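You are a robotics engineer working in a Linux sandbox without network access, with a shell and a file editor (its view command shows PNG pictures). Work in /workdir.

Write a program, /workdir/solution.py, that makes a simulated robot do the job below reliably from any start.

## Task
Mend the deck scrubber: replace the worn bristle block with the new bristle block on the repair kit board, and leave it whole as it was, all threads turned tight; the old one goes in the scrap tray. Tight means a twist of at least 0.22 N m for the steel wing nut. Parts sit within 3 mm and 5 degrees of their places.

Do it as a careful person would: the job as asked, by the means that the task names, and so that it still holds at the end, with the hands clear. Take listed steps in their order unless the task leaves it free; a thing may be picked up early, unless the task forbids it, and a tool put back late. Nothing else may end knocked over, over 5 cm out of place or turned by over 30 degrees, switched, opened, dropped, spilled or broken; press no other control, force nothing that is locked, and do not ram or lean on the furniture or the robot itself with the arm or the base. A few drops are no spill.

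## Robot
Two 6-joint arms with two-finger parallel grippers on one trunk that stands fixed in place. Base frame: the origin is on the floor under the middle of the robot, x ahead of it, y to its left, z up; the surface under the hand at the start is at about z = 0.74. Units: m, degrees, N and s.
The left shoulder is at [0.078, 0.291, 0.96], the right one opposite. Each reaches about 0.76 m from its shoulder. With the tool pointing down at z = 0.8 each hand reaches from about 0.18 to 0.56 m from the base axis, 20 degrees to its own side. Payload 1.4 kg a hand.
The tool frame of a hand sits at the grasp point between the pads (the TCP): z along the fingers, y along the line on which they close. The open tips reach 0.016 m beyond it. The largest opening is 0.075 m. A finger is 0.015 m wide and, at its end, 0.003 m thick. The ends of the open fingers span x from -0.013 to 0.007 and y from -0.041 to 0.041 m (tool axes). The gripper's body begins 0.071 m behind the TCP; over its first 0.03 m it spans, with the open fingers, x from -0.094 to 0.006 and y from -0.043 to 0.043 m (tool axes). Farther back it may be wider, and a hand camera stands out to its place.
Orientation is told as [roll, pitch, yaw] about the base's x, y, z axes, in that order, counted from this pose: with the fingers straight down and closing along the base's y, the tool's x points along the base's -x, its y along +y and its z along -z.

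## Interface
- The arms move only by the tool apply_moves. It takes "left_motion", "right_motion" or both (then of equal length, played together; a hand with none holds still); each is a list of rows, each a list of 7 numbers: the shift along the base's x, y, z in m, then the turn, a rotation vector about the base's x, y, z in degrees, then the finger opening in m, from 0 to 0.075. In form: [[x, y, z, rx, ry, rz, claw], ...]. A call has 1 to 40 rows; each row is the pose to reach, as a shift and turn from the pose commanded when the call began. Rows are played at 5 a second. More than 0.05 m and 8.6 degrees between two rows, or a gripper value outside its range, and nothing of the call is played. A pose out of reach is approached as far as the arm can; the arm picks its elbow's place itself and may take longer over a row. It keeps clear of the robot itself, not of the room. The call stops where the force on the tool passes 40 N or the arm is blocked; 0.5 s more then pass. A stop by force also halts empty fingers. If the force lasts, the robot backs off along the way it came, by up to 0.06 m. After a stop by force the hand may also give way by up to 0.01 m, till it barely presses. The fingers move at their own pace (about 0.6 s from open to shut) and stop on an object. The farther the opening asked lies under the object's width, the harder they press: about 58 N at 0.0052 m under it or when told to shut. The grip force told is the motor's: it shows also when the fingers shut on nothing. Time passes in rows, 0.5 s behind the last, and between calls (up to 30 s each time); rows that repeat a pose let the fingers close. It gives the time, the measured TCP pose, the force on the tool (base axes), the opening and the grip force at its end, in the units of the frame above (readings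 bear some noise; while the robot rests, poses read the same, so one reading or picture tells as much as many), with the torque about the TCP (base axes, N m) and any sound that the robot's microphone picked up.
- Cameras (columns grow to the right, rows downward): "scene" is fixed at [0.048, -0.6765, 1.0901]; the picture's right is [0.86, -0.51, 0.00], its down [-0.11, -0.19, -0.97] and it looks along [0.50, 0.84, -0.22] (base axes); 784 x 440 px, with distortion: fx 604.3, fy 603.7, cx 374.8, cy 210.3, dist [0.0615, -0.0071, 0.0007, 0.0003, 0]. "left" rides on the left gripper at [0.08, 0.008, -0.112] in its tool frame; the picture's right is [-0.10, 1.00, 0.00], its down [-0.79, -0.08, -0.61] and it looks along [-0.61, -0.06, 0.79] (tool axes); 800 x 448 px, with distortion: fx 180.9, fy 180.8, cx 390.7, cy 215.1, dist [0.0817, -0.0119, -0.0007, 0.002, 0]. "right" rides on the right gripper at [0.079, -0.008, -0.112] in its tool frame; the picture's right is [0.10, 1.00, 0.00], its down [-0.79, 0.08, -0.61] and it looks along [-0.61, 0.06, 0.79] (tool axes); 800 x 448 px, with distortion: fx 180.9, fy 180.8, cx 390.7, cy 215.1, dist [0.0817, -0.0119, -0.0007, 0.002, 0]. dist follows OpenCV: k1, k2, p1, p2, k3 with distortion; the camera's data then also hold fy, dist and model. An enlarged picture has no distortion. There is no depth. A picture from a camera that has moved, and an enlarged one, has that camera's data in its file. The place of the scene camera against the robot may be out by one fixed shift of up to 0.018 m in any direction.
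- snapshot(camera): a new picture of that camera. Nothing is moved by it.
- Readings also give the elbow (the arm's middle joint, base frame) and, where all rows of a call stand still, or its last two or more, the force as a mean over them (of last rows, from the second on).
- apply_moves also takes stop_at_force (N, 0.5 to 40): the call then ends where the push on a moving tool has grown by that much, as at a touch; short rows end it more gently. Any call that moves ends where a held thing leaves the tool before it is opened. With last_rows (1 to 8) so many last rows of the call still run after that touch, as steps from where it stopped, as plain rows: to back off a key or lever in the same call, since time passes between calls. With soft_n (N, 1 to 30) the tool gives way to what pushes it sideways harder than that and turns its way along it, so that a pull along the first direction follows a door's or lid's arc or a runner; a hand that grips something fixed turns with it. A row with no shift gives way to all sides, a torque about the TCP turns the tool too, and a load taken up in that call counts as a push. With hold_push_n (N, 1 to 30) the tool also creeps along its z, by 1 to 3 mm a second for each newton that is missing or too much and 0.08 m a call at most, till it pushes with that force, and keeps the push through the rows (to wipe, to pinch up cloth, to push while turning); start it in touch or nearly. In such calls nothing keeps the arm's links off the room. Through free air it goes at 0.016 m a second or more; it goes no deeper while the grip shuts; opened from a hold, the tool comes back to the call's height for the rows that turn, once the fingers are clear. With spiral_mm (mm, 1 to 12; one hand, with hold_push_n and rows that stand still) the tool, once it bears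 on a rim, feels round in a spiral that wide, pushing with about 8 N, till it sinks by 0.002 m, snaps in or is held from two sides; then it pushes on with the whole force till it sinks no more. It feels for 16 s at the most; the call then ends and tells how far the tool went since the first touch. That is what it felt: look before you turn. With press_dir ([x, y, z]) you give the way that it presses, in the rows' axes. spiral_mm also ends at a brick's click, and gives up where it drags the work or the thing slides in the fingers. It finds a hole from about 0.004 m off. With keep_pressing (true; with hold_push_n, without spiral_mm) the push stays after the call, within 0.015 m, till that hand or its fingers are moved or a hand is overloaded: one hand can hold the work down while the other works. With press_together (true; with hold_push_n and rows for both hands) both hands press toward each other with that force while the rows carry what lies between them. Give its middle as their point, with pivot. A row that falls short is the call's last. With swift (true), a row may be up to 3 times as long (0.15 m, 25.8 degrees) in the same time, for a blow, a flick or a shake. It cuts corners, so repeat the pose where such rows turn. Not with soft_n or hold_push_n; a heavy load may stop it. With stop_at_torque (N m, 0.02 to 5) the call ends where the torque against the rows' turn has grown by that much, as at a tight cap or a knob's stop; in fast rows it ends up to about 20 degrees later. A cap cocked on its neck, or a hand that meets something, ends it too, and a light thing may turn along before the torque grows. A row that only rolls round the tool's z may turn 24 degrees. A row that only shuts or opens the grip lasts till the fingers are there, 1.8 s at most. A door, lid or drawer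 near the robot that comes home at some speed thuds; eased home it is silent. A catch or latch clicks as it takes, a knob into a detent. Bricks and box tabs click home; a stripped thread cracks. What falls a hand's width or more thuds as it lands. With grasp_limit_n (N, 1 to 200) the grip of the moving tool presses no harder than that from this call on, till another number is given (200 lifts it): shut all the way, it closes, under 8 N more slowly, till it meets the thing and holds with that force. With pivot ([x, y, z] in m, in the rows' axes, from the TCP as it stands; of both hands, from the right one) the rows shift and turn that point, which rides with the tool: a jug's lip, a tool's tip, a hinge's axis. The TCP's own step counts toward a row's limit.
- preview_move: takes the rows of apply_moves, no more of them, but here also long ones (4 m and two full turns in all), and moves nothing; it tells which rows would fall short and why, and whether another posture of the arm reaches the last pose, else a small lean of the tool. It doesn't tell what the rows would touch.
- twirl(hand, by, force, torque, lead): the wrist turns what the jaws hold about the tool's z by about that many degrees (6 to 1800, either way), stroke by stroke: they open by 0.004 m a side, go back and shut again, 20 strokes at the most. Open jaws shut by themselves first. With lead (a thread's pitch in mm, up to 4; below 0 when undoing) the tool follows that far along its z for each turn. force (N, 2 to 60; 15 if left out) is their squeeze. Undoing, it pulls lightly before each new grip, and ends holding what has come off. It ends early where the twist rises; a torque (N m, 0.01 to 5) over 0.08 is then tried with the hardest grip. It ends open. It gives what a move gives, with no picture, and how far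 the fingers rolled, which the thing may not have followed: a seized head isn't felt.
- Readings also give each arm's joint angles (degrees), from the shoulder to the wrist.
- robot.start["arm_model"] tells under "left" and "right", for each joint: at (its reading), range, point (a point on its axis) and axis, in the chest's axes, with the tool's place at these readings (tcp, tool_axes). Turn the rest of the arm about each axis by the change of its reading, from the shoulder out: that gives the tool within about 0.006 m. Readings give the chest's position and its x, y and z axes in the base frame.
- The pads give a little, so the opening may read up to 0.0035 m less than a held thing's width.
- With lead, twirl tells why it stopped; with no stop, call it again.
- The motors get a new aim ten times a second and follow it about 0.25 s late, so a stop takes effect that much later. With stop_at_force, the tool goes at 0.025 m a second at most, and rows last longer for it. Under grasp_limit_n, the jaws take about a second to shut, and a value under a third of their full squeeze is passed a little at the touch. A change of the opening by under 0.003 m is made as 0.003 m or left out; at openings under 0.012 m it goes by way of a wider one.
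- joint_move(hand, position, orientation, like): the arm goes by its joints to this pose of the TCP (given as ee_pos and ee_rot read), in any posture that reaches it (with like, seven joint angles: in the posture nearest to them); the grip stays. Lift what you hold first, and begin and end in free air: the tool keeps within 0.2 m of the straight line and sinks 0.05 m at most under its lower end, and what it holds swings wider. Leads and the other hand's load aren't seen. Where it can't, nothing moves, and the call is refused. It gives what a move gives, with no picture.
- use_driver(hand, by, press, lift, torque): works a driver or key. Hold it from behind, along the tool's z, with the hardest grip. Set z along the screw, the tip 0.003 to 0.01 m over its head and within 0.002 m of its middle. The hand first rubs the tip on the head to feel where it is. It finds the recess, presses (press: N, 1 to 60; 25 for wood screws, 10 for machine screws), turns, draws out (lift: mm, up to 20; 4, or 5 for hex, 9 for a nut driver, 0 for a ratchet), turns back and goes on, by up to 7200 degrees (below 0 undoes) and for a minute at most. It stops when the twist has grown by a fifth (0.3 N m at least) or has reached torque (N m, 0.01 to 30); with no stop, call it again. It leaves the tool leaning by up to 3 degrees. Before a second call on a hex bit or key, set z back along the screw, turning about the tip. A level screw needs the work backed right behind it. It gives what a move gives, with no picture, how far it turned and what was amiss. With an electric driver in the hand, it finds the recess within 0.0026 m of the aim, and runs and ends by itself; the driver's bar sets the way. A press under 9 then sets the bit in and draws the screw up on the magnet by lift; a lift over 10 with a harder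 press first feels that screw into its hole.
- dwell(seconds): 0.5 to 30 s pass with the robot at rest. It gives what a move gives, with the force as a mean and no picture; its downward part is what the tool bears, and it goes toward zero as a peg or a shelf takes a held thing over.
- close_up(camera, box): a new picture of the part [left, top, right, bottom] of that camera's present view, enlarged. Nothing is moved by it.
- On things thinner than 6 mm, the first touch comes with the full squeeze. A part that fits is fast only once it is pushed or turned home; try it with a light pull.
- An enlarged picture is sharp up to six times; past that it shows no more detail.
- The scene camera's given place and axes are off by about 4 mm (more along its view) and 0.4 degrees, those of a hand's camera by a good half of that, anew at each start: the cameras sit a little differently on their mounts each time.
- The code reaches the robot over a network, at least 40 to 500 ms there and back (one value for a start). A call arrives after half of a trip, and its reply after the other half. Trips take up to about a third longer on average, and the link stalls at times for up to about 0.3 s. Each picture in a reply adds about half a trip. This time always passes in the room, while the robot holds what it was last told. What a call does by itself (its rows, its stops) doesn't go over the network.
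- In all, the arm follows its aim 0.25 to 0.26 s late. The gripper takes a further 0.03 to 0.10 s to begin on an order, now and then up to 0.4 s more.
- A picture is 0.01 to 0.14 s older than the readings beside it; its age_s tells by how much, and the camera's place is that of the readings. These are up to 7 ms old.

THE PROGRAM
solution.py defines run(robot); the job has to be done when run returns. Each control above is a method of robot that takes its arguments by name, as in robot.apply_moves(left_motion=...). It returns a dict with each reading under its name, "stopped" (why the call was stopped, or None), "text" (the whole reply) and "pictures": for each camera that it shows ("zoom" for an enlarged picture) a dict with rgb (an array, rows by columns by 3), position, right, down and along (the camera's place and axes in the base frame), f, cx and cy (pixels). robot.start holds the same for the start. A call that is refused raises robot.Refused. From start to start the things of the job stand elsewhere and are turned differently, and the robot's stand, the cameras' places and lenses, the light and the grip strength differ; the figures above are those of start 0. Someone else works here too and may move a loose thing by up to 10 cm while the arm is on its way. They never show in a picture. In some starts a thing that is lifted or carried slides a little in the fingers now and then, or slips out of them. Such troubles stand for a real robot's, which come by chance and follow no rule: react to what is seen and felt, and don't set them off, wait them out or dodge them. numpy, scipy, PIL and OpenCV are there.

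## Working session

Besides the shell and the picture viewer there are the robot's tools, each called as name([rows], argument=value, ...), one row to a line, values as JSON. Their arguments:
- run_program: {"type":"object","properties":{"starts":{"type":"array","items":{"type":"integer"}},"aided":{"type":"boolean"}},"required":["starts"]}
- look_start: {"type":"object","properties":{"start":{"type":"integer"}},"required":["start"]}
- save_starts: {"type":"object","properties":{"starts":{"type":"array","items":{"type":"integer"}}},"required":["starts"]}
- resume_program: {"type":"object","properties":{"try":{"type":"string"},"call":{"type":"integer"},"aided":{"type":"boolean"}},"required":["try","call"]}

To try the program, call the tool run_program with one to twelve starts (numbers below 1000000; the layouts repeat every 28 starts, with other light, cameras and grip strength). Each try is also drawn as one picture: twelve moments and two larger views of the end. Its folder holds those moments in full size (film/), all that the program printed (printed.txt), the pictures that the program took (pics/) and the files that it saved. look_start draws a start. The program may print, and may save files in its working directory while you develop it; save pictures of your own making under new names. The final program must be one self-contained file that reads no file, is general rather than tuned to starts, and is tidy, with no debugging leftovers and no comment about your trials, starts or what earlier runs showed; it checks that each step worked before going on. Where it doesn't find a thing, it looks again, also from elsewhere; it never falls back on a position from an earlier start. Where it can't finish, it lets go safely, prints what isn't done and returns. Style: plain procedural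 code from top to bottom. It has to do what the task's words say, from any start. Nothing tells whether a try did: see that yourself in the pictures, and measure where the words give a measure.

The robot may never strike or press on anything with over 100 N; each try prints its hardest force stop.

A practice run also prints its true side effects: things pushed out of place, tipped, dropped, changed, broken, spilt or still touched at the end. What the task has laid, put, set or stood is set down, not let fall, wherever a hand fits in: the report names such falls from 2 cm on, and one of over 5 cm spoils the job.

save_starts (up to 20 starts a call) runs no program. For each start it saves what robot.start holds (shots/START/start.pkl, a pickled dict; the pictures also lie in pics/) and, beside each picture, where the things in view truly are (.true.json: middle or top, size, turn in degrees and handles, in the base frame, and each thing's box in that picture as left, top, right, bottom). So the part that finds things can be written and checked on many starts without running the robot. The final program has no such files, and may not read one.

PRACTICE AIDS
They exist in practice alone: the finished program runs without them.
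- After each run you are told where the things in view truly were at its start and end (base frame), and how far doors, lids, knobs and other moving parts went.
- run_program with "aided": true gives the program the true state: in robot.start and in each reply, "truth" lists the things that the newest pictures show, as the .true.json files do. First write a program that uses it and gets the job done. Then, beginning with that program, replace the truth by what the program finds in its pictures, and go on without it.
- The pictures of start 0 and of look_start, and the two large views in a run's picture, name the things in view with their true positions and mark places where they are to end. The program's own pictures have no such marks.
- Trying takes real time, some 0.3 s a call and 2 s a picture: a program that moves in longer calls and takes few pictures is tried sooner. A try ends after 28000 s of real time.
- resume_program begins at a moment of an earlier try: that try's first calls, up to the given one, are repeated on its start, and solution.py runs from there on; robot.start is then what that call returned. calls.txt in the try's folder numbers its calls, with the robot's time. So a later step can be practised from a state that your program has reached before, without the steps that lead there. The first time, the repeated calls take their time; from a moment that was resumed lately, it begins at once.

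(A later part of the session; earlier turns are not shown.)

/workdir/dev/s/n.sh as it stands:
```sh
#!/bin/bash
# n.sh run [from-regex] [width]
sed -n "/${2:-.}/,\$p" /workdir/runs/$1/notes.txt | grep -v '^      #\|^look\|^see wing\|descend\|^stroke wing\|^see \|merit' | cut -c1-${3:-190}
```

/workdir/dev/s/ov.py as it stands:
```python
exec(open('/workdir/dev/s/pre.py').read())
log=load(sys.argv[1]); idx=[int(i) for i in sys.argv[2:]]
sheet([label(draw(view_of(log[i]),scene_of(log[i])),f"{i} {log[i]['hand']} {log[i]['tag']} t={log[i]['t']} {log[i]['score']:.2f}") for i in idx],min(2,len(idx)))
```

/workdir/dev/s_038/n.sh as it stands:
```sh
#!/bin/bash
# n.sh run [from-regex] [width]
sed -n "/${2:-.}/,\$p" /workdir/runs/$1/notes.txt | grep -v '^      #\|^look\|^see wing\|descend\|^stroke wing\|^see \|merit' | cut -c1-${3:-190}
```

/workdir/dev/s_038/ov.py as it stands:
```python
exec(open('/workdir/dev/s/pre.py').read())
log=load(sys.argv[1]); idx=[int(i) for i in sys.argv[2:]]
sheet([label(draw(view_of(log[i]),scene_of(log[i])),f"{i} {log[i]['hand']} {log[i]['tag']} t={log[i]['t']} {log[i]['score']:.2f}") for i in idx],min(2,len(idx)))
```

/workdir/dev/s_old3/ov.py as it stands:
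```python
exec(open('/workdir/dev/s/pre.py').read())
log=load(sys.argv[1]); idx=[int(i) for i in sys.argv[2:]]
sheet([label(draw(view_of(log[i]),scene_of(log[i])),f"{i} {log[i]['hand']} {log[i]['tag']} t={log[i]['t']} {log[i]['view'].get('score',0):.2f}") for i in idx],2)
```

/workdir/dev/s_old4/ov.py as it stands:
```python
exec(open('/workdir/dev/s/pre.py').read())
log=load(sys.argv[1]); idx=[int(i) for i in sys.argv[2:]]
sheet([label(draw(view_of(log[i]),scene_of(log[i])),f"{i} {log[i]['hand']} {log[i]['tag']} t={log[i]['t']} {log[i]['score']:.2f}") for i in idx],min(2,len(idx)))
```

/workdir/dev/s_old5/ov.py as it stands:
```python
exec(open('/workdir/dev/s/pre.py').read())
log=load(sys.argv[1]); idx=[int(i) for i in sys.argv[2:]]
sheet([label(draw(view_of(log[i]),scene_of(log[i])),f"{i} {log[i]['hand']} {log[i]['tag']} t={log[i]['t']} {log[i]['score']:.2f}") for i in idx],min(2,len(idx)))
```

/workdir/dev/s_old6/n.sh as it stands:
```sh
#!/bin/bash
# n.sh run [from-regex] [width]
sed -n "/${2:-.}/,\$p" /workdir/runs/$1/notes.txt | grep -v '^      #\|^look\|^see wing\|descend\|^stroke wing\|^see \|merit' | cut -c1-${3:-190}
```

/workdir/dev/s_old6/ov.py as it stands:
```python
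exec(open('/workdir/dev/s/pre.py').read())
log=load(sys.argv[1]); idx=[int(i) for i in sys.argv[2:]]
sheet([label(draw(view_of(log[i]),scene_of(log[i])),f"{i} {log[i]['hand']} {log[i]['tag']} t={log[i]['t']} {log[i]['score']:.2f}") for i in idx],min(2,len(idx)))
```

run_program(starts=[56,57,58,59,60,61,62,63,64,65,66,72])

```text
start 56: the program ran to its end; ended at 1118 s after 745 calls; force stops 0; side effects: none; picture: runs/042_start56/film.png
truly, at the start (base frame, m): bristle block middle [0.51, 0.134, 0.787], turned -90.0 degrees; bristle block middle [0.51, 0.078, 0.787], turned -90.0 degrees; bristle block middle [0.542, -0.215, 0.775], turned 134.0 degrees; bristle block middle [0.51, -0.034, 0.787], turned -90.0 degrees; clamp bar middle [0.476, 0.05, 0.772], turned -90.0 degrees; steel wing nut middle [0.476, 0.05, 0.788], turned -90.0 degrees; worn bristle block middle [0.51, 0.022, 0.778], turned -90.0 degrees; scrap top [0.505, 0.285, 0.753], turned -90.0 degrees; scrap tray middle [0.505, 0.285, 0.763], turned -90.0 degrees; scrubber holder middle [0.497, 0.05, 0.769], turned -90.0 degrees; repair kit board middle [0.49, 0.05, 0.747], turned -90.0 degrees
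truly, at the end (base frame, m): bristle block middle [0.51, 0.134, 0.787], turned -90.0 degrees; bristle block middle [0.51, 0.078, 0.787], turned -91.0 degrees; bristle block middle [0.509, 0.021, 0.787], turned -90.0 degrees; bristle block middle [0.509, -0.034, 0.787], turned -91.0 degrees; clamp bar middle [0.476, 0.049, 0.772], turned -90.0 degrees; steel wing nut middle [0.476, 0.05, 0.788], turned 15.0 degrees; worn bristle block middle [0.513, 0.282, 0.77], turned -90.0 degrees; scrap top [0.505, 0.285, 0.753], turned -90.0 degrees; scrap tray middle [0.505, 0.285, 0.763], turned -90.0 degrees; blue work t-shirt middle [0.457, -0.553, 0.784], its own corners (two of the hem, then the upper outer ends) [[0.466, -0.647, 0.743], [0.439, -0.543, 0.742], [0.586, -0.634, 0.752], [0.398, -0.622, 0.741]], the middle of its top edge [0.49, -0.443, 0.745], 12% lying open; scrubber holder middle [0.498, 0.05, 0.769], turned -91.0 degrees; repair kit board middle [0.49, 0.05, 0.747], turned -90.0 degrees

start 57: the program ran to its end; ended at 1030 s after 749 calls; force stops 0; side effects: none; picture: runs/042_start57/film.png
truly, at the start (base frame, m): bristle block middle [0.51, 0.134, 0.787], turned -90.0 degrees; bristle block middle [0.51, 0.078, 0.787], turned -90.0 degrees; bristle block middle [0.437, -0.168, 0.775], turned 174.0 degrees; bristle block middle [0.51, -0.034, 0.787], turned -90.0 degrees; clamp bar middle [0.476, 0.05, 0.772], turned -90.0 degrees; steel wing nut middle [0.476, 0.05, 0.788], turned -90.0 degrees; worn bristle block middle [0.51, 0.022, 0.778], turned -90.0 degrees; scrap top [0.505, 0.285, 0.753], turned -90.0 degrees; blue work t-shirt middle [0.457, -0.553, 0.784], its own corners (two of the hem, then the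 upper outer ends) [[0.466, -0.647, 0.743], [0.439, -0.543, 0.742], [0.586, -0.634, 0.752], [0.398, -0.622, 0.741]], the middle of its top edge [0.49, -0.443, 0.745], 12% lying open; scrubber holder middle [0.497, 0.05, 0.769], turned -90.0 degrees; scrap tray middle [0.505, 0.285, 0.763], turned -90.0 degrees; repair kit board middle [0.49, 0.05, 0.747], turned -90.0 degrees
truly, at the end (base frame, m): bristle block middle [0.511, 0.134, 0.787], turned -90.0 degrees; bristle block middle [0.51, 0.079, 0.787], turned -91.0 degrees; bristle block middle [0.51, 0.021, 0.787], turned -90.0 degrees; bristle block middle [0.509, -0.034, 0.787], turned -91.0 degrees; clamp bar middle [0.476, 0.049, 0.772], turned -90.0 degrees; steel wing nut middle [0.476, 0.05, 0.788], turned 9.0 degrees; worn bristle block middle [0.503, 0.285, 0.77], turned -93.0 degrees; scrap top [0.505, 0.285, 0.753], turned -90.0 degrees; scrap tray middle [0.505, 0.285, 0.763], turned -90.0 degrees; blue work t-shirt middle [0.457, -0.553, 0.784], its own corners (two of the hem, then the upper outer ends) [[0.466, -0.647, 0.743], [0.439, -0.543, 0.742], [0.586, -0.634, 0.752], [0.398, -0.622, 0.741]], the middle of its top edge [0.49, -0.443, 0.745], 12% lying open; scrubber holder middle [0.498, 0.05, 0.769], turned -90.0 degrees; repair kit board middle [0.49, 0.05, 0.747], turned -90.0 degrees

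start 58: the program ran to its end; ended at 1008 s after 696 calls; force stops 0; side effects: none; picture: runs/042_start58/film.png
truly, at the start (base frame, m): bristle block middle [0.51, 0.134, 0.787], turned -90.0 degrees; bristle block middle [0.51, 0.078, 0.787], turned -90.0 degrees; bristle block middle [0.477, -0.16, 0.775], turned -46.0 degrees; bristle block middle [0.51, -0.034, 0.787], turned -90.0 degrees; clamp bar middle [0.476, 0.05, 0.772], turned -90.0 degrees; steel wing nut middle [0.476, 0.05, 0.788], turned -90.0 degrees; worn bristle block middle [0.51, 0.022, 0.778], turned -90.0 degrees; scrap top [0.505, 0.285, 0.753], turned -90.0 degrees; blue work t-shirt middle [0.457, -0.553, 0.784], its own corners (two of the hem, then the upper outer ends) [[0.466, -0.647, 0.743], [0.439, -0.543, 0.742], [0.586, -0.634, 0.752], [0.398, -0.622, 0.741]], the middle of its top edge [0.49, -0.443, 0.745], 12% lying open; scrubber holder middle [0.497, 0.05, 0.769], turned -90.0 degrees; repair kit board middle [0.49, 0.05, 0.747], turned -90.0 degrees; scrap tray middle [0.505, 0.285, 0.763], turned -90.0 degrees
truly, at the end (base frame, m): bristle block middle [0.51, 0.134, 0.787], turned -90.0 degrees; bristle block middle [0.51, 0.079, 0.787], turned -91.0 degrees; bristle block middle [0.51, 0.021, 0.787], turned -90.0 degrees; bristle block middle [0.509, -0.034, 0.787], turned -90.0 degrees; clamp bar middle [0.477, 0.049, 0.772], turned -90.0 degrees; steel wing nut middle [0.476, 0.05, 0.788], turned 11.0 degrees; worn bristle block middle [0.504, 0.285, 0.77], turned -87.0 degrees; scrap top [0.505, 0.285, 0.753], turned -90.0 degrees; scrap tray middle [0.505, 0.285, 0.763], turned -90.0 degrees; blue work t-shirt middle [0.457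, -0.553, 0.784], its own corners (two of the hem, then the upper outer ends) [[0.466, -0.647, 0.743], [0.439, -0.543, 0.742], [0.586, -0.634, 0.752], [0.398, -0.622, 0.741]], the middle of its top edge [0.49, -0.443, 0.745], 12% lying open; scrubber holder middle [0.497, 0.05, 0.769], turned -91.0 degrees; repair kit board middle [0.49, 0.05, 0.747], turned -90.0 degrees

start 59: the program ran to its end; ended at 1158 s after 760 calls; force stops 0; side effects: none; picture: runs/042_start59/film.png
truly, at the start (base frame, m): bristle block middle [0.407, 0.101, 0.787], turned -45.0 degrees; bristle block middle [0.447, 0.062, 0.787], turned -45.0 degrees; bristle block middle [0.623, -0.164, 0.775], turned 2.0 degrees; bristle block middle [0.526, -0.017, 0.787], turned -45.0 degrees; clamp bar middle [0.443, 0.018, 0.772], turned -45.0 degrees; steel wing nut middle [0.443, 0.018, 0.788], turned -45.0 degrees; worn bristle block middle [0.486, 0.022, 0.778], turned -45.0 degrees; scrap top [0.297, 0.205, 0.753], turned -45.0 degrees; scrap tray middle [0.297, 0.205, 0.763], turned -45.0 degrees; scrubber holder middle [0.458, 0.033, 0.769], turned -45.0 degrees; repair kit board middle [0.453, 0.028, 0.747], turned -45.0 degrees
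truly, at the end (base frame, m): bristle block middle [0.407, 0.102, 0.787], turned -45.0 degrees; bristle block middle [0.446, 0.063, 0.787], turned -46.0 degrees; bristle block middle [0.486, 0.022, 0.787], turned -45.0 degrees; bristle block middle [0.525, -0.018, 0.787], turned -45.0 degrees; clamp bar middle [0.442, 0.018, 0.772], turned -45.0 degrees; steel wing nut middle [0.442, 0.019, 0.788], turned 59.0 degrees; worn bristle block middle [0.296, 0.201, 0.77], turned -45.0 degrees; scrap top [0.297, 0.205, 0.753], turned -45.0 degrees; scrap tray middle [0.297, 0.205, 0.763], turned -45.0 degrees; scrubber holder middle [0.457, 0.034, 0.769], turned -45.0 degrees; repair kit board middle [0.452, 0.028, 0.747], turned -45.0 degrees

start 60: the program ran to its end; ended at 1138 s after 769 calls; force stops 0; side effects: none; picture: runs/042_start60/film.png
truly, at the start (base frame, m): bristle block middle [0.407, 0.101, 0.787], turned -45.0 degrees; bristle block middle [0.447, 0.062, 0.787], turned -45.0 degrees; bristle block middle [0.594, -0.132, 0.775], turned 170.0 degrees; bristle block middle [0.526, -0.017, 0.787], turned -45.0 degrees; clamp bar middle [0.443, 0.018, 0.772], turned -45.0 degrees; steel wing nut middle [0.443, 0.018, 0.788], turned -45.0 degrees; worn bristle block middle [0.486, 0.022, 0.778], turned -45.0 degrees; scrap top [0.297, 0.205, 0.753], turned -45.0 degrees; scrap tray middle [0.297, 0.205, 0.763], turned -45.0 degrees; scrubber holder middle [0.458, 0.033, 0.769], turned -45.0 degrees; repair kit board middle [0.453, 0.028, 0.747], turned -45.0 degrees
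truly, at the end (base frame, m): bristle block middle [0.407, 0.102, 0.787], turned -45.0 degrees; bristle block middle [0.446, 0.063, 0.787], turned -46.0 degrees; bristle block middle [0.486, 0.022, 0.787], turned -45.0 degrees; bristle block middle [0.524, -0.017, 0.787], turned -45.0 degrees; clamp bar middle [0.443, 0.018, 0.772], turned -45.0 degrees; steel wing nut middle [0.442, 0.019, 0.788], turned 58.0 degrees; worn bristle block middle [0.295, 0.204, 0.77], turned -46.0 degrees; scrap top [0.297, 0.205, 0.753], turned -45.0 degrees; scrap tray middle [0.297, 0.205, 0.763], turned -45.0 degrees; scrubber holder middle [0.457, 0.034, 0.769], turned -45.0 degrees; repair kit board middle [0.452, 0.028, 0.747], turned -45.0 degrees

start 61: the program ran to its end; ended at 1049 s after 716 calls; force stops 0; side effects: none; picture: runs/042_start61/film.png
truly, at the start (base frame, m): bristle block middle [0.407, 0.101, 0.787], turned -45.0 degrees; bristle block middle [0.447, 0.062, 0.787], turned -45.0 degrees; bristle block middle [0.581, -0.135, 0.775], turned -85.0 degrees; bristle block middle [0.526, -0.017, 0.787], turned -45.0 degrees; clamp bar middle [0.443, 0.018, 0.772], turned -45.0 degrees; steel wing nut middle [0.443, 0.018, 0.788], turned -45.0 degrees; worn bristle block middle [0.486, 0.022, 0.778], turned -45.0 degrees; scrap top [0.297, 0.205, 0.753], turned -45.0 degrees; scrap tray middle [0.297, 0.205, 0.763], turned -45.0 degrees; scrubber holder middle [0.458, 0.033, 0.769], turned -45.0 degrees; repair kit board middle [0.453, 0.028, 0.747], turned -45.0 degrees
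truly, at the end (base frame, m): bristle block middle [0.407, 0.102, 0.787], turned -46.0 degrees; bristle block middle [0.446, 0.062, 0.787], turned -46.0 degrees; bristle block middle [0.486, 0.021, 0.787], turned -45.0 degrees; bristle block middle [0.525, -0.018, 0.787], turned -45.0 degrees; clamp bar middle [0.443, 0.017, 0.772], turned -45.0 degrees; steel wing nut middle [0.442, 0.018, 0.788], turned 58.0 degrees; worn bristle block middle [0.298, 0.203, 0.77], turned -45.0 degrees; scrap top [0.297, 0.205, 0.753], turned -45.0 degrees; scrap tray middle [0.297, 0.205, 0.763], turned -45.0 degrees; scrubber holder middle [0.458, 0.033, 0.769], turned -46.0 degrees; repair kit board middle [0.452, 0.028, 0.747], turned -45.0 degrees

start 62: the program ran to its end; ended at 1045 s after 757 calls; force stops 0; side effects: none; picture: runs/042_start62/film.png
truly, at the start (base frame, m): bristle block middle [0.51, 0.134, 0.787], turned -90.0 degrees; bristle block middle [0.51, 0.078, 0.787], turned -90.0 degrees; bristle block middle [0.569, -0.179, 0.775], turned 136.0 degrees; bristle block middle [0.51, -0.034, 0.787], turned -90.0 degrees; clamp bar middle [0.476, 0.05, 0.772], turned -90.0 degrees; steel wing nut middle [0.476, 0.05, 0.788], turned -90.0 degrees; worn bristle block middle [0.51, 0.022, 0.778], turned -90.0 degrees; scrap top [0.505, 0.285, 0.753], turned -90.0 degrees; blue work t-shirt middle [0.457, -0.553, 0.784], its own corners (two of the hem, then the upper outer ends) [[0.466, -0.647, 0.743], [0.439, -0.543, 0.742], [0.586, -0.634, 0.752], [0.398, -0.622, 0.741]], the middle of its top edge [0.49, -0.443, 0.745], 12% lying open; scrap tray middle [0.505, 0.285, 0.763], turned -90.0 degrees; scrubber holder middle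 [0.497, 0.05, 0.769], turned -90.0 degrees; repair kit board middle [0.49, 0.05, 0.747], turned -90.0 degrees
truly, at the end (base frame, m): bristle block middle [0.51, 0.134, 0.787], turned -91.0 degrees; bristle block middle [0.51, 0.078, 0.787], turned -91.0 degrees; bristle block middle [0.509, 0.021, 0.787], turned -90.0 degrees; bristle block middle [0.509, -0.034, 0.787], turned -91.0 degrees; clamp bar middle [0.476, 0.049, 0.772], turned -90.0 degrees; steel wing nut middle [0.476, 0.05, 0.788], turned 7.0 degrees; worn bristle block middle [0.514, 0.278, 0.77], turned -90.0 degrees; scrap top [0.505, 0.285, 0.753], turned -90.0 degrees; scrap tray middle [0.505, 0.285, 0.763], turned -90.0 degrees; blue work t-shirt middle [0.457, -0.553, 0.784], its own corners (two of the hem, then the upper outer ends) [[0.466, -0.647, 0.743], [0.439, -0.543, 0.742], [0.586, -0.634, 0.752], [0.398, -0.622, 0.741]], the middle of its top edge [0.49, -0.443, 0.745], 12% lying open; scrubber holder middle [0.497, 0.05, 0.769], turned -91.0 degrees; repair kit board middle [0.49, 0.05, 0.747], turned -90.0 degrees

start 63: the program ran to its end; ended at 892 s after 507 calls; force stops 0; side effects: none; picture: runs/042_start63/film.png
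truly, at the start (base frame, m): bristle block middle [0.51, 0.134, 0.787], turned -90.0 degrees; bristle block middle [0.51, 0.078, 0.787], turned -90.0 degrees; bristle block middle [0.554, -0.145, 0.775], turned 52.0 degrees; bristle block middle [0.51, -0.034, 0.787], turned -90.0 degrees; clamp bar middle [0.476, 0.05, 0.772], turned -90.0 degrees; steel wing nut middle [0.476, 0.05, 0.788], turned -90.0 degrees; worn bristle block middle [0.51, 0.022, 0.778], turned -90.0 degrees; scrap top [0.505, 0.285, 0.753], turned -90.0 degrees; scrubber holder middle [0.497, 0.05, 0.769], turned -90.0 degrees; repair kit board middle [0.49, 0.05, 0.747], turned -90.0 degrees; scrap tray middle [0.505, 0.285, 0.763], turned -90.0 degrees
truly, at the end (base frame, m): bristle block middle [0.509, 0.134, 0.787], turned -90.0 degrees; bristle block middle [0.509, 0.078, 0.787], turned -91.0 degrees; bristle block middle [0.51, 0.022, 0.787], turned -90.0 degrees; bristle block middle [0.51, -0.035, 0.787], turned -90.0 degrees; clamp bar middle [0.466, 0.047, 0.795], turned -85.0 degrees; steel wing nut middle [0.449, 0.108, 0.771], turned 89.0 degrees; worn bristle block middle [0.501, 0.283, 0.77], turned -87.0 degrees; scrap top [0.505, 0.285, 0.753], turned -90.0 degrees; scrap tray middle [0.505, 0.285, 0.763], turned -90.0 degrees; blue work t-shirt middle [0.457, -0.553, 0.784], its own corners (two of the hem, then the upper outer ends) [[0.466, -0.647, 0.743], [0.439, -0.543, 0.742], [0.586, -0.634, 0.752], [0.398, -0.622, 0.741]], the middle of its top edge [0.49, -0.443, 0.745], 12% lying open; scrubber holder middle [0.497, 0.05, 0.769], turned -90.0 degrees; repair kit board middle [0.49, 0.05, 0.747], turned -90.0 degrees
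Not done, because the clamp bar is not where it was: put bar back, put nut back.

start 64: the program ran to its end; ended at 1001 s after 710 calls; force stops 0; side effects: none; picture: runs/042_start64/film.png
truly, at the start (base frame, m): bristle block middle [0.51, 0.134, 0.787], turned -90.0 degrees; bristle block middle [0.51, 0.078, 0.787], turned -90.0 degrees; bristle block middle [0.551, -0.14, 0.775], turned -78.0 degrees; bristle block middle [0.51, -0.034, 0.787], turned -90.0 degrees; clamp bar middle [0.476, 0.05, 0.772], turned -90.0 degrees; steel wing nut middle [0.476, 0.05, 0.788], turned -90.0 degrees; worn bristle block middle [0.51, 0.022, 0.778], turned -90.0 degrees; scrap top [0.505, 0.285, 0.753], turned -90.0 degrees; scrubber holder middle [0.497, 0.05, 0.769], turned -90.0 degrees; repair kit board middle [0.49, 0.05, 0.747], turned -90.0 degrees; scrap tray middle [0.505, 0.285, 0.763], turned -90.0 degrees
truly, at the end (base frame, m): bristle block middle [0.51, 0.135, 0.787], turned -90.0 degrees; bristle block middle [0.51, 0.079, 0.787], turned -91.0 degrees; bristle block middle [0.509, 0.022, 0.787], turned -90.0 degrees; bristle block middle [0.509, -0.033, 0.787], turned -91.0 degrees; clamp bar middle [0.475, 0.05, 0.772], turned -90.0 degrees; steel wing nut middle [0.476, 0.051, 0.788], turned 9.0 degrees; worn bristle block middle [0.508, 0.282, 0.77], turned -93.0 degrees; scrap top [0.505, 0.285, 0.753], turned -90.0 degrees; scrap tray middle [0.505, 0.285, 0.763], turned -90.0 degrees; blue work t-shirt middle [0.457, -0.553, 0.784], its own corners (two of the hem, then the upper outer ends) [[0.466, -0.647, 0.743], [0.439, -0.543, 0.742], [0.586, -0.634, 0.752], [0.398, -0.622, 0.741]], the middle of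 its top edge [0.49, -0.443, 0.745], 12% lying open; scrubber holder middle [0.497, 0.051, 0.769], turned -91.0 degrees; repair kit board middle [0.49, 0.05, 0.747], turned -90.0 degrees

start 65: the program ran to its end; ended at 1181 s after 787 calls; force stops 0; side effects: none; picture: runs/042_start65/film.png
truly, at the start (base frame, m): bristle block middle [0.407, 0.102, 0.787], turned -45.0 degrees; bristle block middle [0.447, 0.062, 0.787], turned -45.0 degrees; bristle block middle [0.571, -0.132, 0.775], turned -157.0 degrees; bristle block middle [0.526, -0.017, 0.787], turned -45.0 degrees; clamp bar middle [0.443, 0.018, 0.772], turned -45.0 degrees; steel wing nut middle [0.443, 0.018, 0.788], turned -45.0 degrees; worn bristle block middle [0.486, 0.022, 0.778], turned -45.0 degrees; scrap top [0.297, 0.205, 0.753], turned -45.0 degrees; scrap tray middle [0.297, 0.205, 0.763], turned -45.0 degrees; scrubber holder middle [0.458, 0.034, 0.769], turned -45.0 degrees; repair kit board middle [0.453, 0.028, 0.747], turned -45.0 degrees
truly, at the end (base frame, m): bristle block middle [0.408, 0.102, 0.787], turned -45.0 degrees; bristle block middle [0.446, 0.063, 0.787], turned -46.0 degrees; bristle block middle [0.487, 0.022, 0.787], turned -46.0 degrees; bristle block middle [0.525, -0.017, 0.787], turned -45.0 degrees; clamp bar middle [0.443, 0.019, 0.772], turned -45.0 degrees; steel wing nut middle [0.442, 0.019, 0.788], turned 54.0 degrees; worn bristle block middle [0.293, 0.2, 0.77], turned -45.0 degrees; scrap top [0.297, 0.206, 0.753], turned -45.0 degrees; scrap tray middle [0.297, 0.206, 0.763], turned -45.0 degrees; scrubber holder middle [0.458, 0.034, 0.769], turned -46.0 degrees; repair kit board middle [0.452,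 0.029, 0.747], turned -45.0 degrees

start 66: the program ran to its end; ended at 1041 s after 750 calls; force stops 0; side effects: none; picture: runs/042_start66/film.png
truly, at the start (base frame, m): bristle block middle [0.51, 0.134, 0.787], turned -90.0 degrees; bristle block middle [0.51, 0.078, 0.787], turned -90.0 degrees; bristle block middle [0.567, -0.22, 0.775], turned 95.0 degrees; bristle block middle [0.51, -0.034, 0.787], turned -90.0 degrees; clamp bar middle [0.476, 0.05, 0.772], turned -90.0 degrees; steel wing nut middle [0.476, 0.05, 0.788], turned -90.0 degrees; worn bristle block middle [0.51, 0.022, 0.778], turned -90.0 degrees; scrap top [0.505, 0.285, 0.753], turned -90.0 degrees; scrubber holder middle [0.497, 0.05, 0.769], turned -90.0 degrees; repair kit board middle [0.49, 0.05, 0.747], turned -90.0 degrees; blue work t-shirt middle [0.457, -0.553, 0.784], its own corners (two of the hem, then the upper outer ends) [[0.466, -0.647, 0.743], [0.439, -0.543, 0.742], [0.586, -0.634, 0.752], [0.398, -0.622, 0.741]], the middle of its top edge [0.49, -0.443, 0.745], 12% lying open; scrap tray middle [0.505, 0.285, 0.763], turned -90.0 degrees
truly, at the end (base frame, m): bristle block middle [0.511, 0.133, 0.787], turned -90.0 degrees; bristle block middle [0.511, 0.078, 0.787], turned -91.0 degrees; bristle block middle [0.511, 0.021, 0.787], turned -90.0 degrees; bristle block middle [0.51, -0.035, 0.787], turned -90.0 degrees; clamp bar middle [0.478, 0.049, 0.772], turned -90.0 degrees; steel wing nut middle [0.477, 0.05, 0.788], turned 9.0 degrees; worn bristle block middle [0.501, 0.285, 0.77], turned -87.0 degrees; scrap top [0.506, 0.284, 0.753], turned -90.0 degrees; scrap tray middle [0.506, 0.284, 0.763], turned -90.0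 degrees; blue work t-shirt middle [0.457, -0.553, 0.784], its own corners (two of the hem, then the upper outer ends) [[0.466, -0.647, 0.743], [0.439, -0.543, 0.742], [0.586, -0.634, 0.752], [0.398, -0.622, 0.741]], the middle of its top edge [0.49, -0.443, 0.745], 12% lying open; scrubber holder middle [0.499, 0.049, 0.769], turned -90.0 degrees; repair kit board middle [0.491, 0.049, 0.747], turned -90.0 degrees

start 72: the program ran to its end; ended at 1257 s after 797 calls; force stops 0; side effects: none; picture: runs/042_start72/film.png
truly, at the start (base frame, m): bristle block middle [0.51, 0.134, 0.787], turned -90.0 degrees; bristle block middle [0.51, 0.078, 0.787], turned -90.0 degrees; bristle block middle [0.566, -0.185, 0.775], turned 51.0 degrees; bristle block middle [0.51, -0.034, 0.787], turned -90.0 degrees; clamp bar middle [0.476, 0.05, 0.772], turned -90.0 degrees; steel wing nut middle [0.476, 0.05, 0.788], turned -90.0 degrees; worn bristle block middle [0.51, 0.022, 0.778], turned -90.0 degrees; scrap top [0.505, 0.285, 0.753], turned -90.0 degrees; blue work t-shirt middle [0.457, -0.553, 0.784], its own corners (two of the hem, then the upper outer ends) [[0.466, -0.647, 0.743], [0.439, -0.543, 0.742], [0.586, -0.634, 0.752], [0.398, -0.622, 0.741]], the middle of its top edge [0.49, -0.443, 0.745], 12% lying open; scrap tray middle [0.505, 0.285, 0.763], turned -90.0 degrees; scrubber holder middle [0.497, 0.05, 0.769], turned -90.0 degrees; repair kit board middle [0.49, 0.05, 0.747], turned -90.0 degrees
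truly, at the end (base frame, m): bristle block middle [0.51, 0.134, 0.787], turned -90.0 degrees; bristle block middle [0.51, 0.079, 0.787], turned -91.0 degrees; bristle block middle [0.509, 0.022, 0.787], turned -90.0 degrees; bristle block middle [0.509, -0.034, 0.787], turned -90.0 degrees; clamp bar middle [0.476, 0.05, 0.772], turned -90.0 degrees; steel wing nut middle [0.476, 0.051, 0.788], turned 13.0 degrees; worn bristle block middle [0.503, 0.284, 0.77], turned -87.0 degrees; scrap top [0.505, 0.285, 0.753], turned -90.0 degrees; scrap tray middle [0.505, 0.285, 0.763], turned -90.0 degrees; blue work t-shirt middle [0.457, -0.553, 0.784], its own corners (two of the hem, then the upper outer ends) [[0.466, -0.647, 0.743], [0.439, -0.543, 0.742], [0.586, -0.634, 0.752], [0.398, -0.622, 0.741]], the middle of its top edge [0.49, -0.443, 0.745], 12% lying open; scrubber holder middle [0.498, 0.051, 0.769], turned -90.0 degrees; repair kit board middle [0.49, 0.05, 0.747], turned -90.0 degrees
```

```bash
cd /workdir/runs; cp -r /workdir/dev/s /workdir/dev/s_042; cat > /workdir/dev/s/ev.sh <<'E'
#!/bin/bash
cd /workdir/runs; for d in $1_*; do t=$(grep -E "TROUBLE|INJECTED|GIVEN|MISSED|BLOCKED|^MET|EVENT" $d/notes.txt 2>/dev/null | cut -c1-70 | sed 's/TROUBLE the //; s/ [0-9.]*$//; s/\[.*//; s/ t [0-9].*//' | uniq -c | awk '{$1=$1};1' | tr '\n' ';' | cut -c1-${2:-400}); echo "$d: $t"; done
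E
chmod +x /workdir/dev/s/ev.sh; /workdir/dev/s/ev.sh 042; cd /workdir/dev/s; ./n.sh 042_start63 "===== put_bar_back" 200 | head -70
```

```text
042_start56: 
042_start57: 1 EVENT 239 393.0 None stopped in row 2 (left hand): the held thing left;1 clamp bar slipped out of the fingers;1 MISSED;1 MET;1 new block has met something on its way;1 EVENT 482 619.7 None stopped in row 18 (left hand): the held thing lef;1 clamp bar slipped out of the fingers;
042_start58: 
042_start59: 1 wing nut is not where it was;
042_start60: 1 new block is not where it was;
042_start61: 
042_start62: 
042_start63: 1 EVENT 205 447.2 None stopped in row 15 (left hand): the held thing lef;1 clamp bar slipped out of the fingers;1 EVENT 480 826.4 None stopped in row 4 (left hand): the held thing left;1 clamp bar slipped out of the fingers;6 clamp bar is not where it was;1 GIVEN UP the clamp bar is not where it was;
042_start64: 
042_start65: 1 left hand has lost sight of the holder;1 clamp bar is not where it was;1 BLOCKED;1 right hand does not get where it has to go;
042_start66: 
042_start72: 6 MISSED;
===== put_bar_back 745.0
   held clamp bar [-0.22  0.31  1.92  0.1   0.81 -0.02] all [-0.22  0.31  1.92  0.1   0.81 -0.02] w 21.6 at [-77.67   0.9    1.39] 0.79
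   held clamp bar [-0.25 -1.73 -1.61 -0.48  0.8   0.15] all [-0.49 -1.42  0.31 -0.38  1.6   0.13] w 21.6 at [-78.98  -0.39  34.86] 0.84
   held clamp bar [-0.01 -0.26 -0.18 -0.06  0.03  0.  ] all [-0.51 -1.68  0.13 -0.44  1.63  0.14] w 21.6 at [-79.62   1.17  39.96] 0.83
   held clamp bar [ 0.21 -0.16 -0.22  0.01 -1.26  0.02] all [-0.31 -1.84 -0.09 -0.43  0.37  0.16] w 21.6 at [-68.34  -1.51  41.47] 0.76
   held clamp bar [ 0.12  1.28  0.92  0.22  0.13 -0.09] all [-0.19 -0.55  0.82 -0.2   0.5   0.07] w 21.6 at [-38.78  -6.34  42.65] 0.75
   held clamp bar [ 0.    1.27  0.45 -0.05  0.37 -0.01] all [-0.18  0.72  1.26 -0.25  0.87  0.07] w 21.6 at [-39.86  -6.87  38.42] 0.76
   hole [-1.38 -0.12  0.65]
   held clamp bar [-0.87 -0.78 -0.06  0.06  5.19  0.02] all [-1.05 -0.05  1.21 -0.19  6.06  0.08] w 21.6 at [-38.47  -7.64  37.52] 0.75
   hole [ 0.62 -0.66 -0.62]
   held clamp bar [ 0.31  0.52  0.82  0.   -1.66 -0.02] all [-0.65  0.46  2.   -0.19  4.4   0.06] w 21.6 at [-38.63  -6.1   20.27] 0.76
bar end [-37.28  -8.8   10.05  -1.34 -14.08  20.38] t 811.9 tip [-77.47  98.72   3.84] yaw -70.04 lag [ 1.12  0.67 -1.17] F [-1.2   0.01  2.3 ] w 23.3 17.7  
guide [20.04 13.   38.  ] -3.8 t 817.2 tip [-75.48  92.93  70.81] yaw -70.11 lag [ 1.32 -1.48  1.8 ] F [ 7.28 -2.27 -5.1 ] w 21.8 18.1  
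guide [20.04 13.   38.  ] -3.0 t 819.3 tip [-76.2   93.65  70.46] yaw -69.79 lag [ 2.05 -2.18  2.15] F [-1.29  0.91 -4.6 ] w 21.8 18.5  
guide [20.04 13.   38.  ] -2.5 t 820.4 tip [-76.03  92.84  71.36] yaw -69.89 lag [ 2.2  -1.28  2.74] F [-0.9   0.01 -5.4 ] w 21.8 18.5  
guide [13.36 13.   38.  ] -3.1 t 822.2 tip [-51.57 100.99  73.47] yaw -76.05 lag [ 2.68 -2.35  1.57] F [ 1.5  -0.31 -2.7 ] w 21.8 18.4  
guide [ 6.68 13.   38.  ] -1.9 t 823.9 tip [-26.46 106.2   73.18] yaw -82.82 lag [ 2.6  -2.05  2.11] F [-5.81 -1.55 -3.5 ] w 21.8 18.9  
EVENT 480 826.4 None stopped in row 4 (left hand): the held thing left the tool; the commanded pose is now the measured one
TROUBLE the clamp bar slipped out of the fingers 826.4
CHECKPOINT trouble480 call 480 t 826.4
TROUBLE the clamp bar is not where it was 838.3
CHECKPOINT trouble486 call 486 t 838.3
TROUBLE the clamp bar is not where it was 847.7
CHECKPOINT trouble490 call 490 t 847.7
TROUBLE the clamp bar is not where it was 857.3
CHECKPOINT trouble494 call 494 t 857.3
TROUBLE the clamp bar is not where it was 867.4
CHECKPOINT trouble498 call 498 t 867.4
TROUBLE the clamp bar is not where it was 877.5
CHECKPOINT trouble502 call 502 t 877.5
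TROUBLE the clamp bar is not where it was 887.1
CHECKPOINT trouble506 call 506 t 887.1
GIVEN UP the clamp bar is not where it was
```

```bash
cd /workdir/dev/s; sed -n '/trouble480/,/trouble494/p' /workdir/runs/042_start63/notes.txt | cut -c1-170; grep -B7 "slipped" /workdir/runs/042_start57/notes.txt | grep -v "^   *#\|^look\|^see" | cut -c1-200;  grep -B7 -m1 "slipped" /workdir/runs/042_start63/notes.txt | grep -v "^   *#\|^look\|^see" | cut -c1-200
```

```text
CHECKPOINT trouble480 call 480 t 826.4
look left [-8.9  -0.49 -3.56 -0.23 -3.41  0.03] [0.37 0.39 0.38 0.39 0.39 0.38 0.38 0.38 0.3  0.34 0.37] 780
      #167 c484 t832
   merits [1.   1.   0.94]
see clamp bar [-0.62 -0.13 17.37  1.01  0.84  0.36] 0.57
      #168 c484 t832
look left [ 0.85 -0.53  1.65 -0.81  0.69 -0.27] [0.53 0.51 0.53] 327
      #169 c486 t838
see clamp bar [ 3.04  1.2  18.33 -3.49 -0.79 -1.08] 0.26
      #170 c486 t838
TROUBLE the clamp bar is not where it was 838.3
CHECKPOINT trouble486 call 486 t 838.3
look left [ 2.47  0.6  -0.9   0.51  0.79  0.47] [0.37 0.3  0.3  0.3  0.29 0.29 0.3  0.45 0.23 0.3  0.3 ] 761
      #171 c488 t842
   merits [1.   0.99 0.95]
see clamp bar [-0.05  0.76 17.66 -0.37  1.74 -0.54] 0.56
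      #172 c488 t842
look left [-3.53 -1.05  0.73 -0.17 -0.82 -0.17] [0.53 0.54 0.53] 326
      #173 c490 t848
see clamp bar [ 3.67 -9.08 18.85  2.41 -5.23 -1.65] 0.2
      #174 c490 t848
TROUBLE the clamp bar is not where it was 847.7
CHECKPOINT trouble490 call 490 t 847.7
look left [ 3.21 -0.11 -0.74  0.24  0.67 -0.01] [0.35 0.29 0.29 0.37 0.3  0.29 0.29 0.45 0.24 0.31 0.22] 757
      #175 c492 t851
   merits [1.   1.   0.94]
see clamp bar [-0.11  0.76 17.64 -0.32  1.72 -0.54] 0.55
      #176 c492 t851
look left [-3.09  0.01  0.59 -0.31 -0.57 -0.02] [0.55 0.53 0.54] 328
      #177 c494 t857
see clamp bar [-6.67 -0.02 18.44 -0.67 -1.49 -0.17] 0.2
      #178 c494 t857
TROUBLE the clamp bar is not where it was 857.3
CHECKPOINT trouble494 call 494 t 857.3
   held clamp bar [-0.02 -0.15 -0.09 -0.01  0.04  0.  ] all [ 0.32  2.02 -0.34  0.97 -1.13 -0.04] w 21.8 at [-42.52  -3.92  39.51] 0.84
   held clamp bar [-0.84 -3.66 -3.19 -1.13  0.76  0.28] all [-0.46 -1.59 -3.61 -0.16 -0.36  0.23] w 21.8 at [-54.02  -3.87  36.71] 0.78
EVENT 239 393.0 None stopped in row 2 (left hand): the held thing left the tool; the commanded pose is now the measured one
TROUBLE the clamp bar slipped out of the fingers 393.0
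--
   descend [0.07 0.36 0.82]
bar end [-37.52  -8.75   9.67  -1.59 -14.09  20.6 ] t 615.2 tip [-76.77  99.58   2.28] yaw -69.93 lag [-0.04 -0.06 -1.94] F [ 2.4  -0.15  2.6 ] w 23.4 22.9  
EVENT 482 619.7 None stopped in row 18 (left hand): the held thing left the tool; the commanded pose is now the measured one
TROUBLE the clamp bar slipped out of the fingers 619.7
   descend [ 0.77 -0.25 -0.1 ]
bar end [ 0.   0.  17.5  0.   0.   0. ] t 443.0 tip [ -0.51 114.93  22.83] yaw -90.0 lag [-0.5  -0.16 -0.5 ] F [-0.7  -0.21 -0.1 ] w 21.8 18.6  
EVENT 205 447.2 None stopped in row 15 (left hand): the held thing left the tool; the commanded pose is now the measured one
TROUBLE the clamp bar slipped out of the fingers 447.2
```

```bash
cd /workdir/dev/s; python3 ov.py 042_start63 168 170 172 174
```

```text
(no output)
```

View /tmp/m.png

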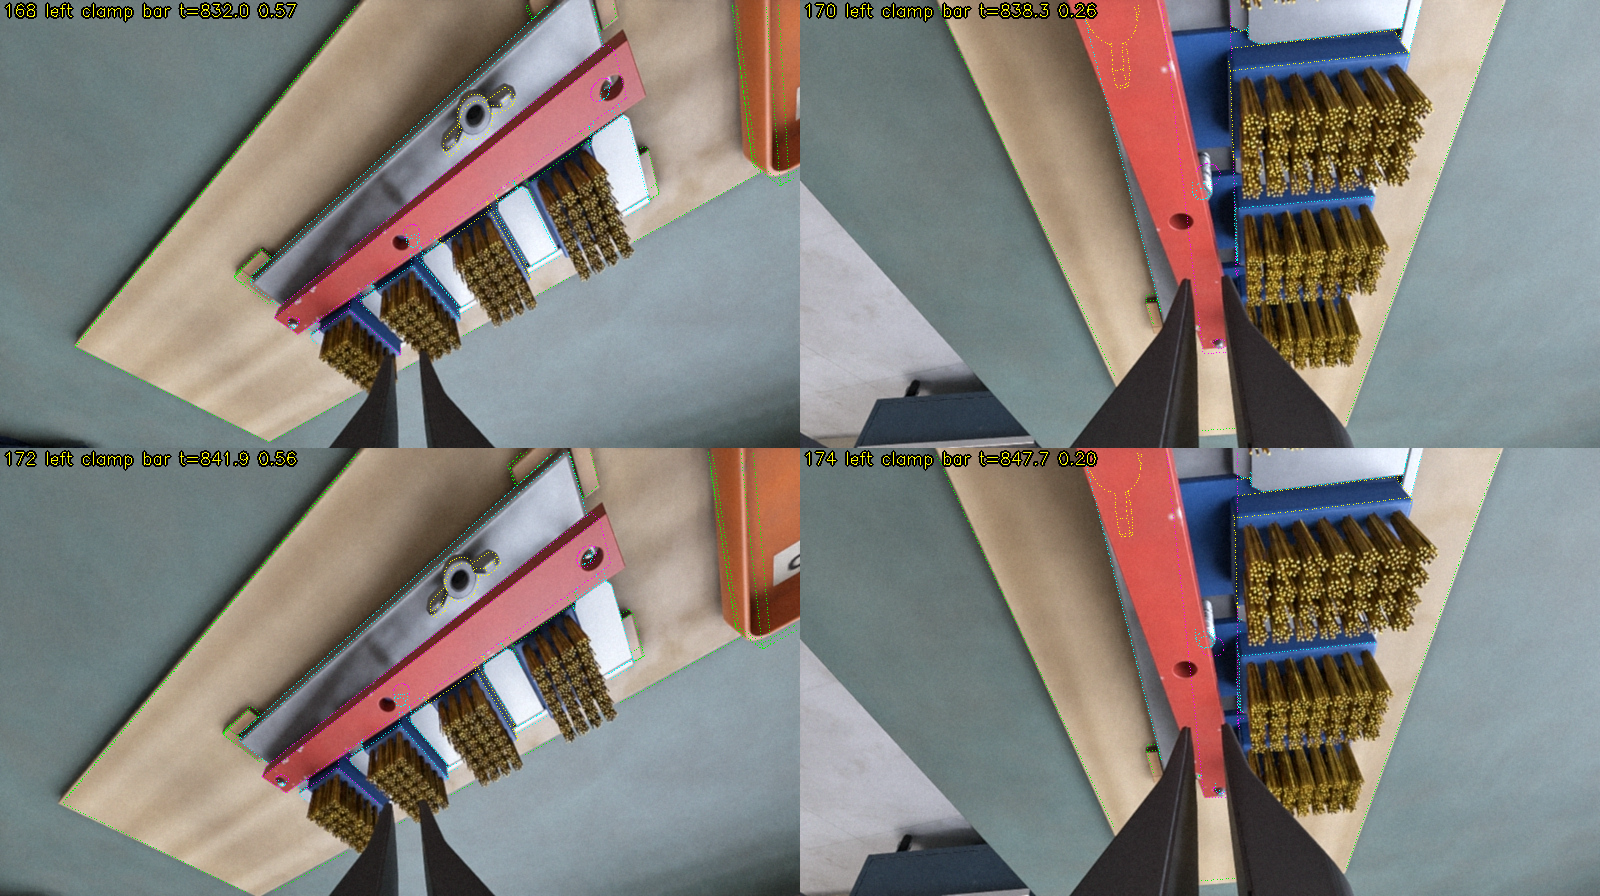

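```bash
cd /workdir/dev/s; grep -B4 -A1 MISSED /workdir/runs/042_start72/notes.txt | grep -v "^   *#" | cut -c1-190 | head -50; echo ======; grep -B12 -A3 "TROUBLE" /workdir/runs/042_start65/notes.txt | grep -v "^   *#" | cut -c1-250
```

```text
see wing nut [ -0.51  -0.6   36.58   0.01  -0.01 172.44] 0.71
   descend [  0.09  -2.14 -10.4 ]
MISSED t 867.5 tip [ -2.69 -12.2   57.25] yaw 82.24 lag [0. 0. 0.] F [ 6.49 -2.83 -0.6 ] w 12.9 0.0  
look left [ 1.21 -0.5   1.81 -0.26  0.06  0.06] [0.62 0.62 0.62] 588
--
see wing nut [ -0.43  -0.13  35.96   0.02  -0.01 172.55] 0.71
   descend [ -0.91   0.28 -10.09]
MISSED t 874.7 tip [ -1.36 -14.48  56.96] yaw 82.2 lag [0. 0. 0.] F [-0.6  0.6  1.5] w 12.9 0.1  
look left [-0.57  0.69 -0.65 -0.19  0.02 -0.04] [0.61 0.61 0.6 ] 592
--
see wing nut [ -0.47   0.29  35.43  -0.    -0.01 172.44] 0.66
   descend [-1.88 -0.58 -7.97]
MISSED t 881.7 tip [ -0.44 -13.2   54.74] yaw 82.15 lag [0. 0. 0.] F [-0.3 -0.2  1.5] w 12.9 0.1  
look left [-0.67 -0.75 -0.87 -0.08  0.07 -0.11] [0.6  0.61 0.61] 593
--
see wing nut [ -0.64  -0.52  36.39   0.    -0.01 172.41] 0.7
   descend [ 0.22 -1.54 -9.91]
MISSED t 888.5 tip [ -2.67 -12.71  56.83] yaw 82.06 lag [0. 0. 0.] F [-1.1  0.1  1.5] w 12.9 0.0  
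look left [-0.41 -0.7   0.14  0.13 -0.19 -0.09] [0.6  0.61 0.61] 592
--
see wing nut [ -0.61   0.22  35.59  -0.    -0.01 172.39] 0.68
   descend [-2.01 -0.28 -5.82]
MISSED t 895.8 tip [ -0.44 -13.57  52.66] yaw 82.11 lag [0. 0. 0.] F [ 0.4 -0.2  1.4] w 12.9 0.1  
look left [-0.11 -0.12 -0.11  0.05  0.12 -0.03] [0.62 0.61 0.61] 584
--
see wing nut [  0.92   0.06  34.6    0.01  -0.01 172.45] 0.59
   descend [ 0.47 -2.12 -9.32]
MISSED t 973.1 tip [ -1.56 -11.66  54.53] yaw 81.64 lag [0. 0. 0.] F [ 3.99 -2.31 -0.2 ] w 12.5 0.1  
look left [-0.59 -1.71  0.13 -0.09  0.47 -0.16] [0.61 0.61 0.61] 608
======
see new block [ 34.87 -27.6   10.15   0.05   0.62  -0.09] 0.57
CHECKPOINT fit_new_block call 445 t 647.1
===== put_bar_back 647.1
look left [-1.06 -1.06  3.1  -0.08  0.25 -0.24] [0.57 0.58 0.58] 558
see clamp bar [-79.52   0.33   0.3    0.5    0.55  -0.49] 0.86
look left [ 4.48 -0.24 19.11  3.29  9.03  0.82] [0.3  0.3  0.3  0.33 0.32 0.3  0.16 0.18 0.25 0.32 0.31] 626
look left [ 4.78 -0.65 18.56  3.15  9.49  0.71] [0.31 0.31 0.29 0.33 0.34 0.29 0.14 0.15 0.31 0.31 0.33] 618
TROUBLE the left hand has lost sight of the holder 663.7
CHECKPOINT trouble455 call 455 t 663.7
holder left [438.1   25.19 749.  ] 46.0 0.51
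look left [20.56 -2.17  3.1   0.15  5.02 -0.33] [0.53 0.53 0.53] 696
look left [-16.2   -5.63   1.01  -0.91  -2.86   0.2 ] [0.12 0.27 0.43 0.23 0.19 0.2  0.6 ] 560
see clamp bar [-80.81   0.66  -0.98   0.84  -0.17  -0.31] 0.55
look left [-0.73 -0.23  0.03 -0.17 -0.93  0.11] [0.56 0.57 0.28] 627
see clamp bar [-79.52   4.05  -2.93  -1.1   -1.14  -0.2 ] 0.43
TROUBLE the clamp bar is not where it was 672.5
CHECKPOINT trouble463 call 463 t 672.5
look left [-1.01  1.87 -3.24 -0.23 -0.89 -0.26] [0.59 0.6  0.61] 578
--
look right [-1.91  1.38 -2.44  1.24  0.69  0.02] [0.44 0.54 0.53] 486
see wing nut [-1.56  1.94 42.13  1.28  1.54 -0.8 ] 0.55
   held wing nut [-0.17  0.27  0.33  0.58  1.21 -0.8 ] all [-0.05 -0.07 -1.2  -0.22  0.21  1.1 ] w 2.9 at [-1.56  1.94 42.13] 0.55
look right [ 1.75 -1.32  1.68  0.15  0.15  0.12] [0.55 0.55 0.55] 482
see wing nut [-1.01  0.22 36.7  -0.81  0.11 -0.44] 0.57
   held wing nut [ 0.15 -0.78 -0.66 -1.78 -0.21 -0.21] all [ 0.11 -0.86 -1.86 -1.99 -0.01  0.89] w 2.9 at [-1.01  0.22 36.7 ] 0.57
CHECKPOINT nut_on call 590 t 810.2
BLOCKED [ 2.11 -1.7  -1.18 -1.27  8.07 -0.34] th: 0.0128 right_finger_force: 0.1 right_joint angles: [35.9, 48.5, 0.0, 63.0, 62.0, 96.8, 78.9] right_elbow: [0.237, -0.172, 1.1349] right joints allow a turn about the tool's z of: [30.0, -200.0] chest 
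TROUBLE the right hand does not get where it has to go 812.3
CHECKPOINT trouble592 call 592 t 812.3
look right [ 0.75  0.37 -2.21 -0.49  0.27 -0.28] [0.6  0.59 0.59] 488
```

```bash
cd /workdir/dev/s; grep -B8 -A2 "MISSED\|^MET" /workdir/runs/042_start57/notes.txt | grep -v "^   *#" | cut -c1-200; echo ====; grep -B8 -A10 "TROUBLE" /workdir/runs/042_start59/notes.txt | cut -c1-200; echo ====; grep -B8 -A10 "TROUBLE" /workdir/runs/042_start60/notes.txt | cut -c1-200
```

```text
plan 0 20 0.0 False
see new block [ -52.05 -207.89   -1.48   -1.1    -1.43  -96.62] 0.72
   merit 0.58
see new block [ -49.34 -207.45   -1.91   -0.7    -1.9   -96.97] 0.6
   merit 0.64
   descend [ -0.59   0.98 -10.93]
MISSED t 486.1 tip [ -49.93 -216.84   24.73] yaw -96.87 lag [0. 0. 0.] F [-0.19  0.12  0.9 ] w 48.0 0.0  
see new block [ -50.21 -208.91   -1.4    -0.85   -1.19  -97.12] 0.63
--
see new block [ -54.26 -208.22   27.51   -0.06    0.59   -0.05] 0.68
   held new block [-0.22 -0.05 -0.02 -0.07  0.5   0.04] all [ 0.81 -0.85  2.06 -2.33 -0.73  0.15] w 32.3 at [ -54.26 -208.22   27.51] 0.68
see new block [ -54.2  -148.23   28.04    1.96    0.17    0.6 ] 0.66
   held new block [-0.24  0.67 -0.37  1.5   0.34  0.05] all [ 0.57 -0.19  1.66 -0.83 -0.38  0.2 ] w 32.6 at [ -54.2  -148.23   28.04] 0.66
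look right [-10.33  -7.99   4.03  -0.26   0.15  -0.91] [0.58 0.58 0.57] 363
MET t 516.4 tip [ -53.09 -145.16   46.22] yaw 1.6 lag [ 7.84 19.93 -3.68] F [-7.89 -8.17 16.4 ] w 29.8 57.0  
TROUBLE the new block has met something on its way 517.6
CHECKPOINT trouble369 call 369 t 517.6
====
see clamp bar [ 0.59  1.61 20.29  0.36  0.95 -0.06] 0.89
      #182 c521 t739
CHECKPOINT put_bar_back call 521 t 738.9
===== put_nut_back 738.9
look right [-2.79  1.    1.05 -1.81 -0.71 -0.04] [0.5  0.5  0.52] 736
      #183 c525 t747
see wing nut [-25.77  63.48  11.78   0.    -0.    -3.74] 0.37
      #184 c525 t747
TROUBLE the wing nut is not where it was 747.2
CHECKPOINT trouble525 call 525 t 747.2
look right [-0.12 -5.83 -1.41  0.55  0.59  0.7 ] [0.67 0.68 0.68] 675
      #185 c528 t752
   merits [0.4  0.27 0.21 0.21 0.21 0.22 0.2  0.23 0.18 0.2  0.2  0.23 0.27 0.25 0.29]
see wing nut [-26.25  63.21  11.78   0.08   0.18  -1.44] 0.72
      #186 c528 t752
look right [ 0.65 -0.22  0.06  0.69  0.09  0.1 ] [0.62 0.6  0.61] 712
      #187 c531 t757
see wing nut [-26.2   62.86  11.74   0.     0.    -1.75] 0.6
      #188 c531 t757
====
      #113 c346 t542
   merits [0.7  0.59 0.45]
see new block [  35.79 -227.5     0.01   -0.18    0.3  -145.25] 0.46
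      #114 c346 t542
plan 90 25 -30.0 True
see new block [   7.68 -214.23    1.4    -0.78    0.66 -145.25] 0.37
      #115 c348 t547
   merit 0.5
TROUBLE the new block is not where it was 547.2
CHECKPOINT trouble348 call 348 t 547.2
look right [-9.87  4.72  2.13 -1.44 -1.67  0.04] [0.47 0.58 0.58] 539
      #116 c350 t550
   merits [0.51 0.41 0.31]
see new block [   1.55 -214.9     0.15    0.72    1.26 -144.48] 0.52
      #117 c350 t550
plan 90 20 -45.0 True
see new block [   0.78 -213.71    3.98    0.59    1.29 -144.62] 0.69
      #118 c352 t554
   merit 0.62
```

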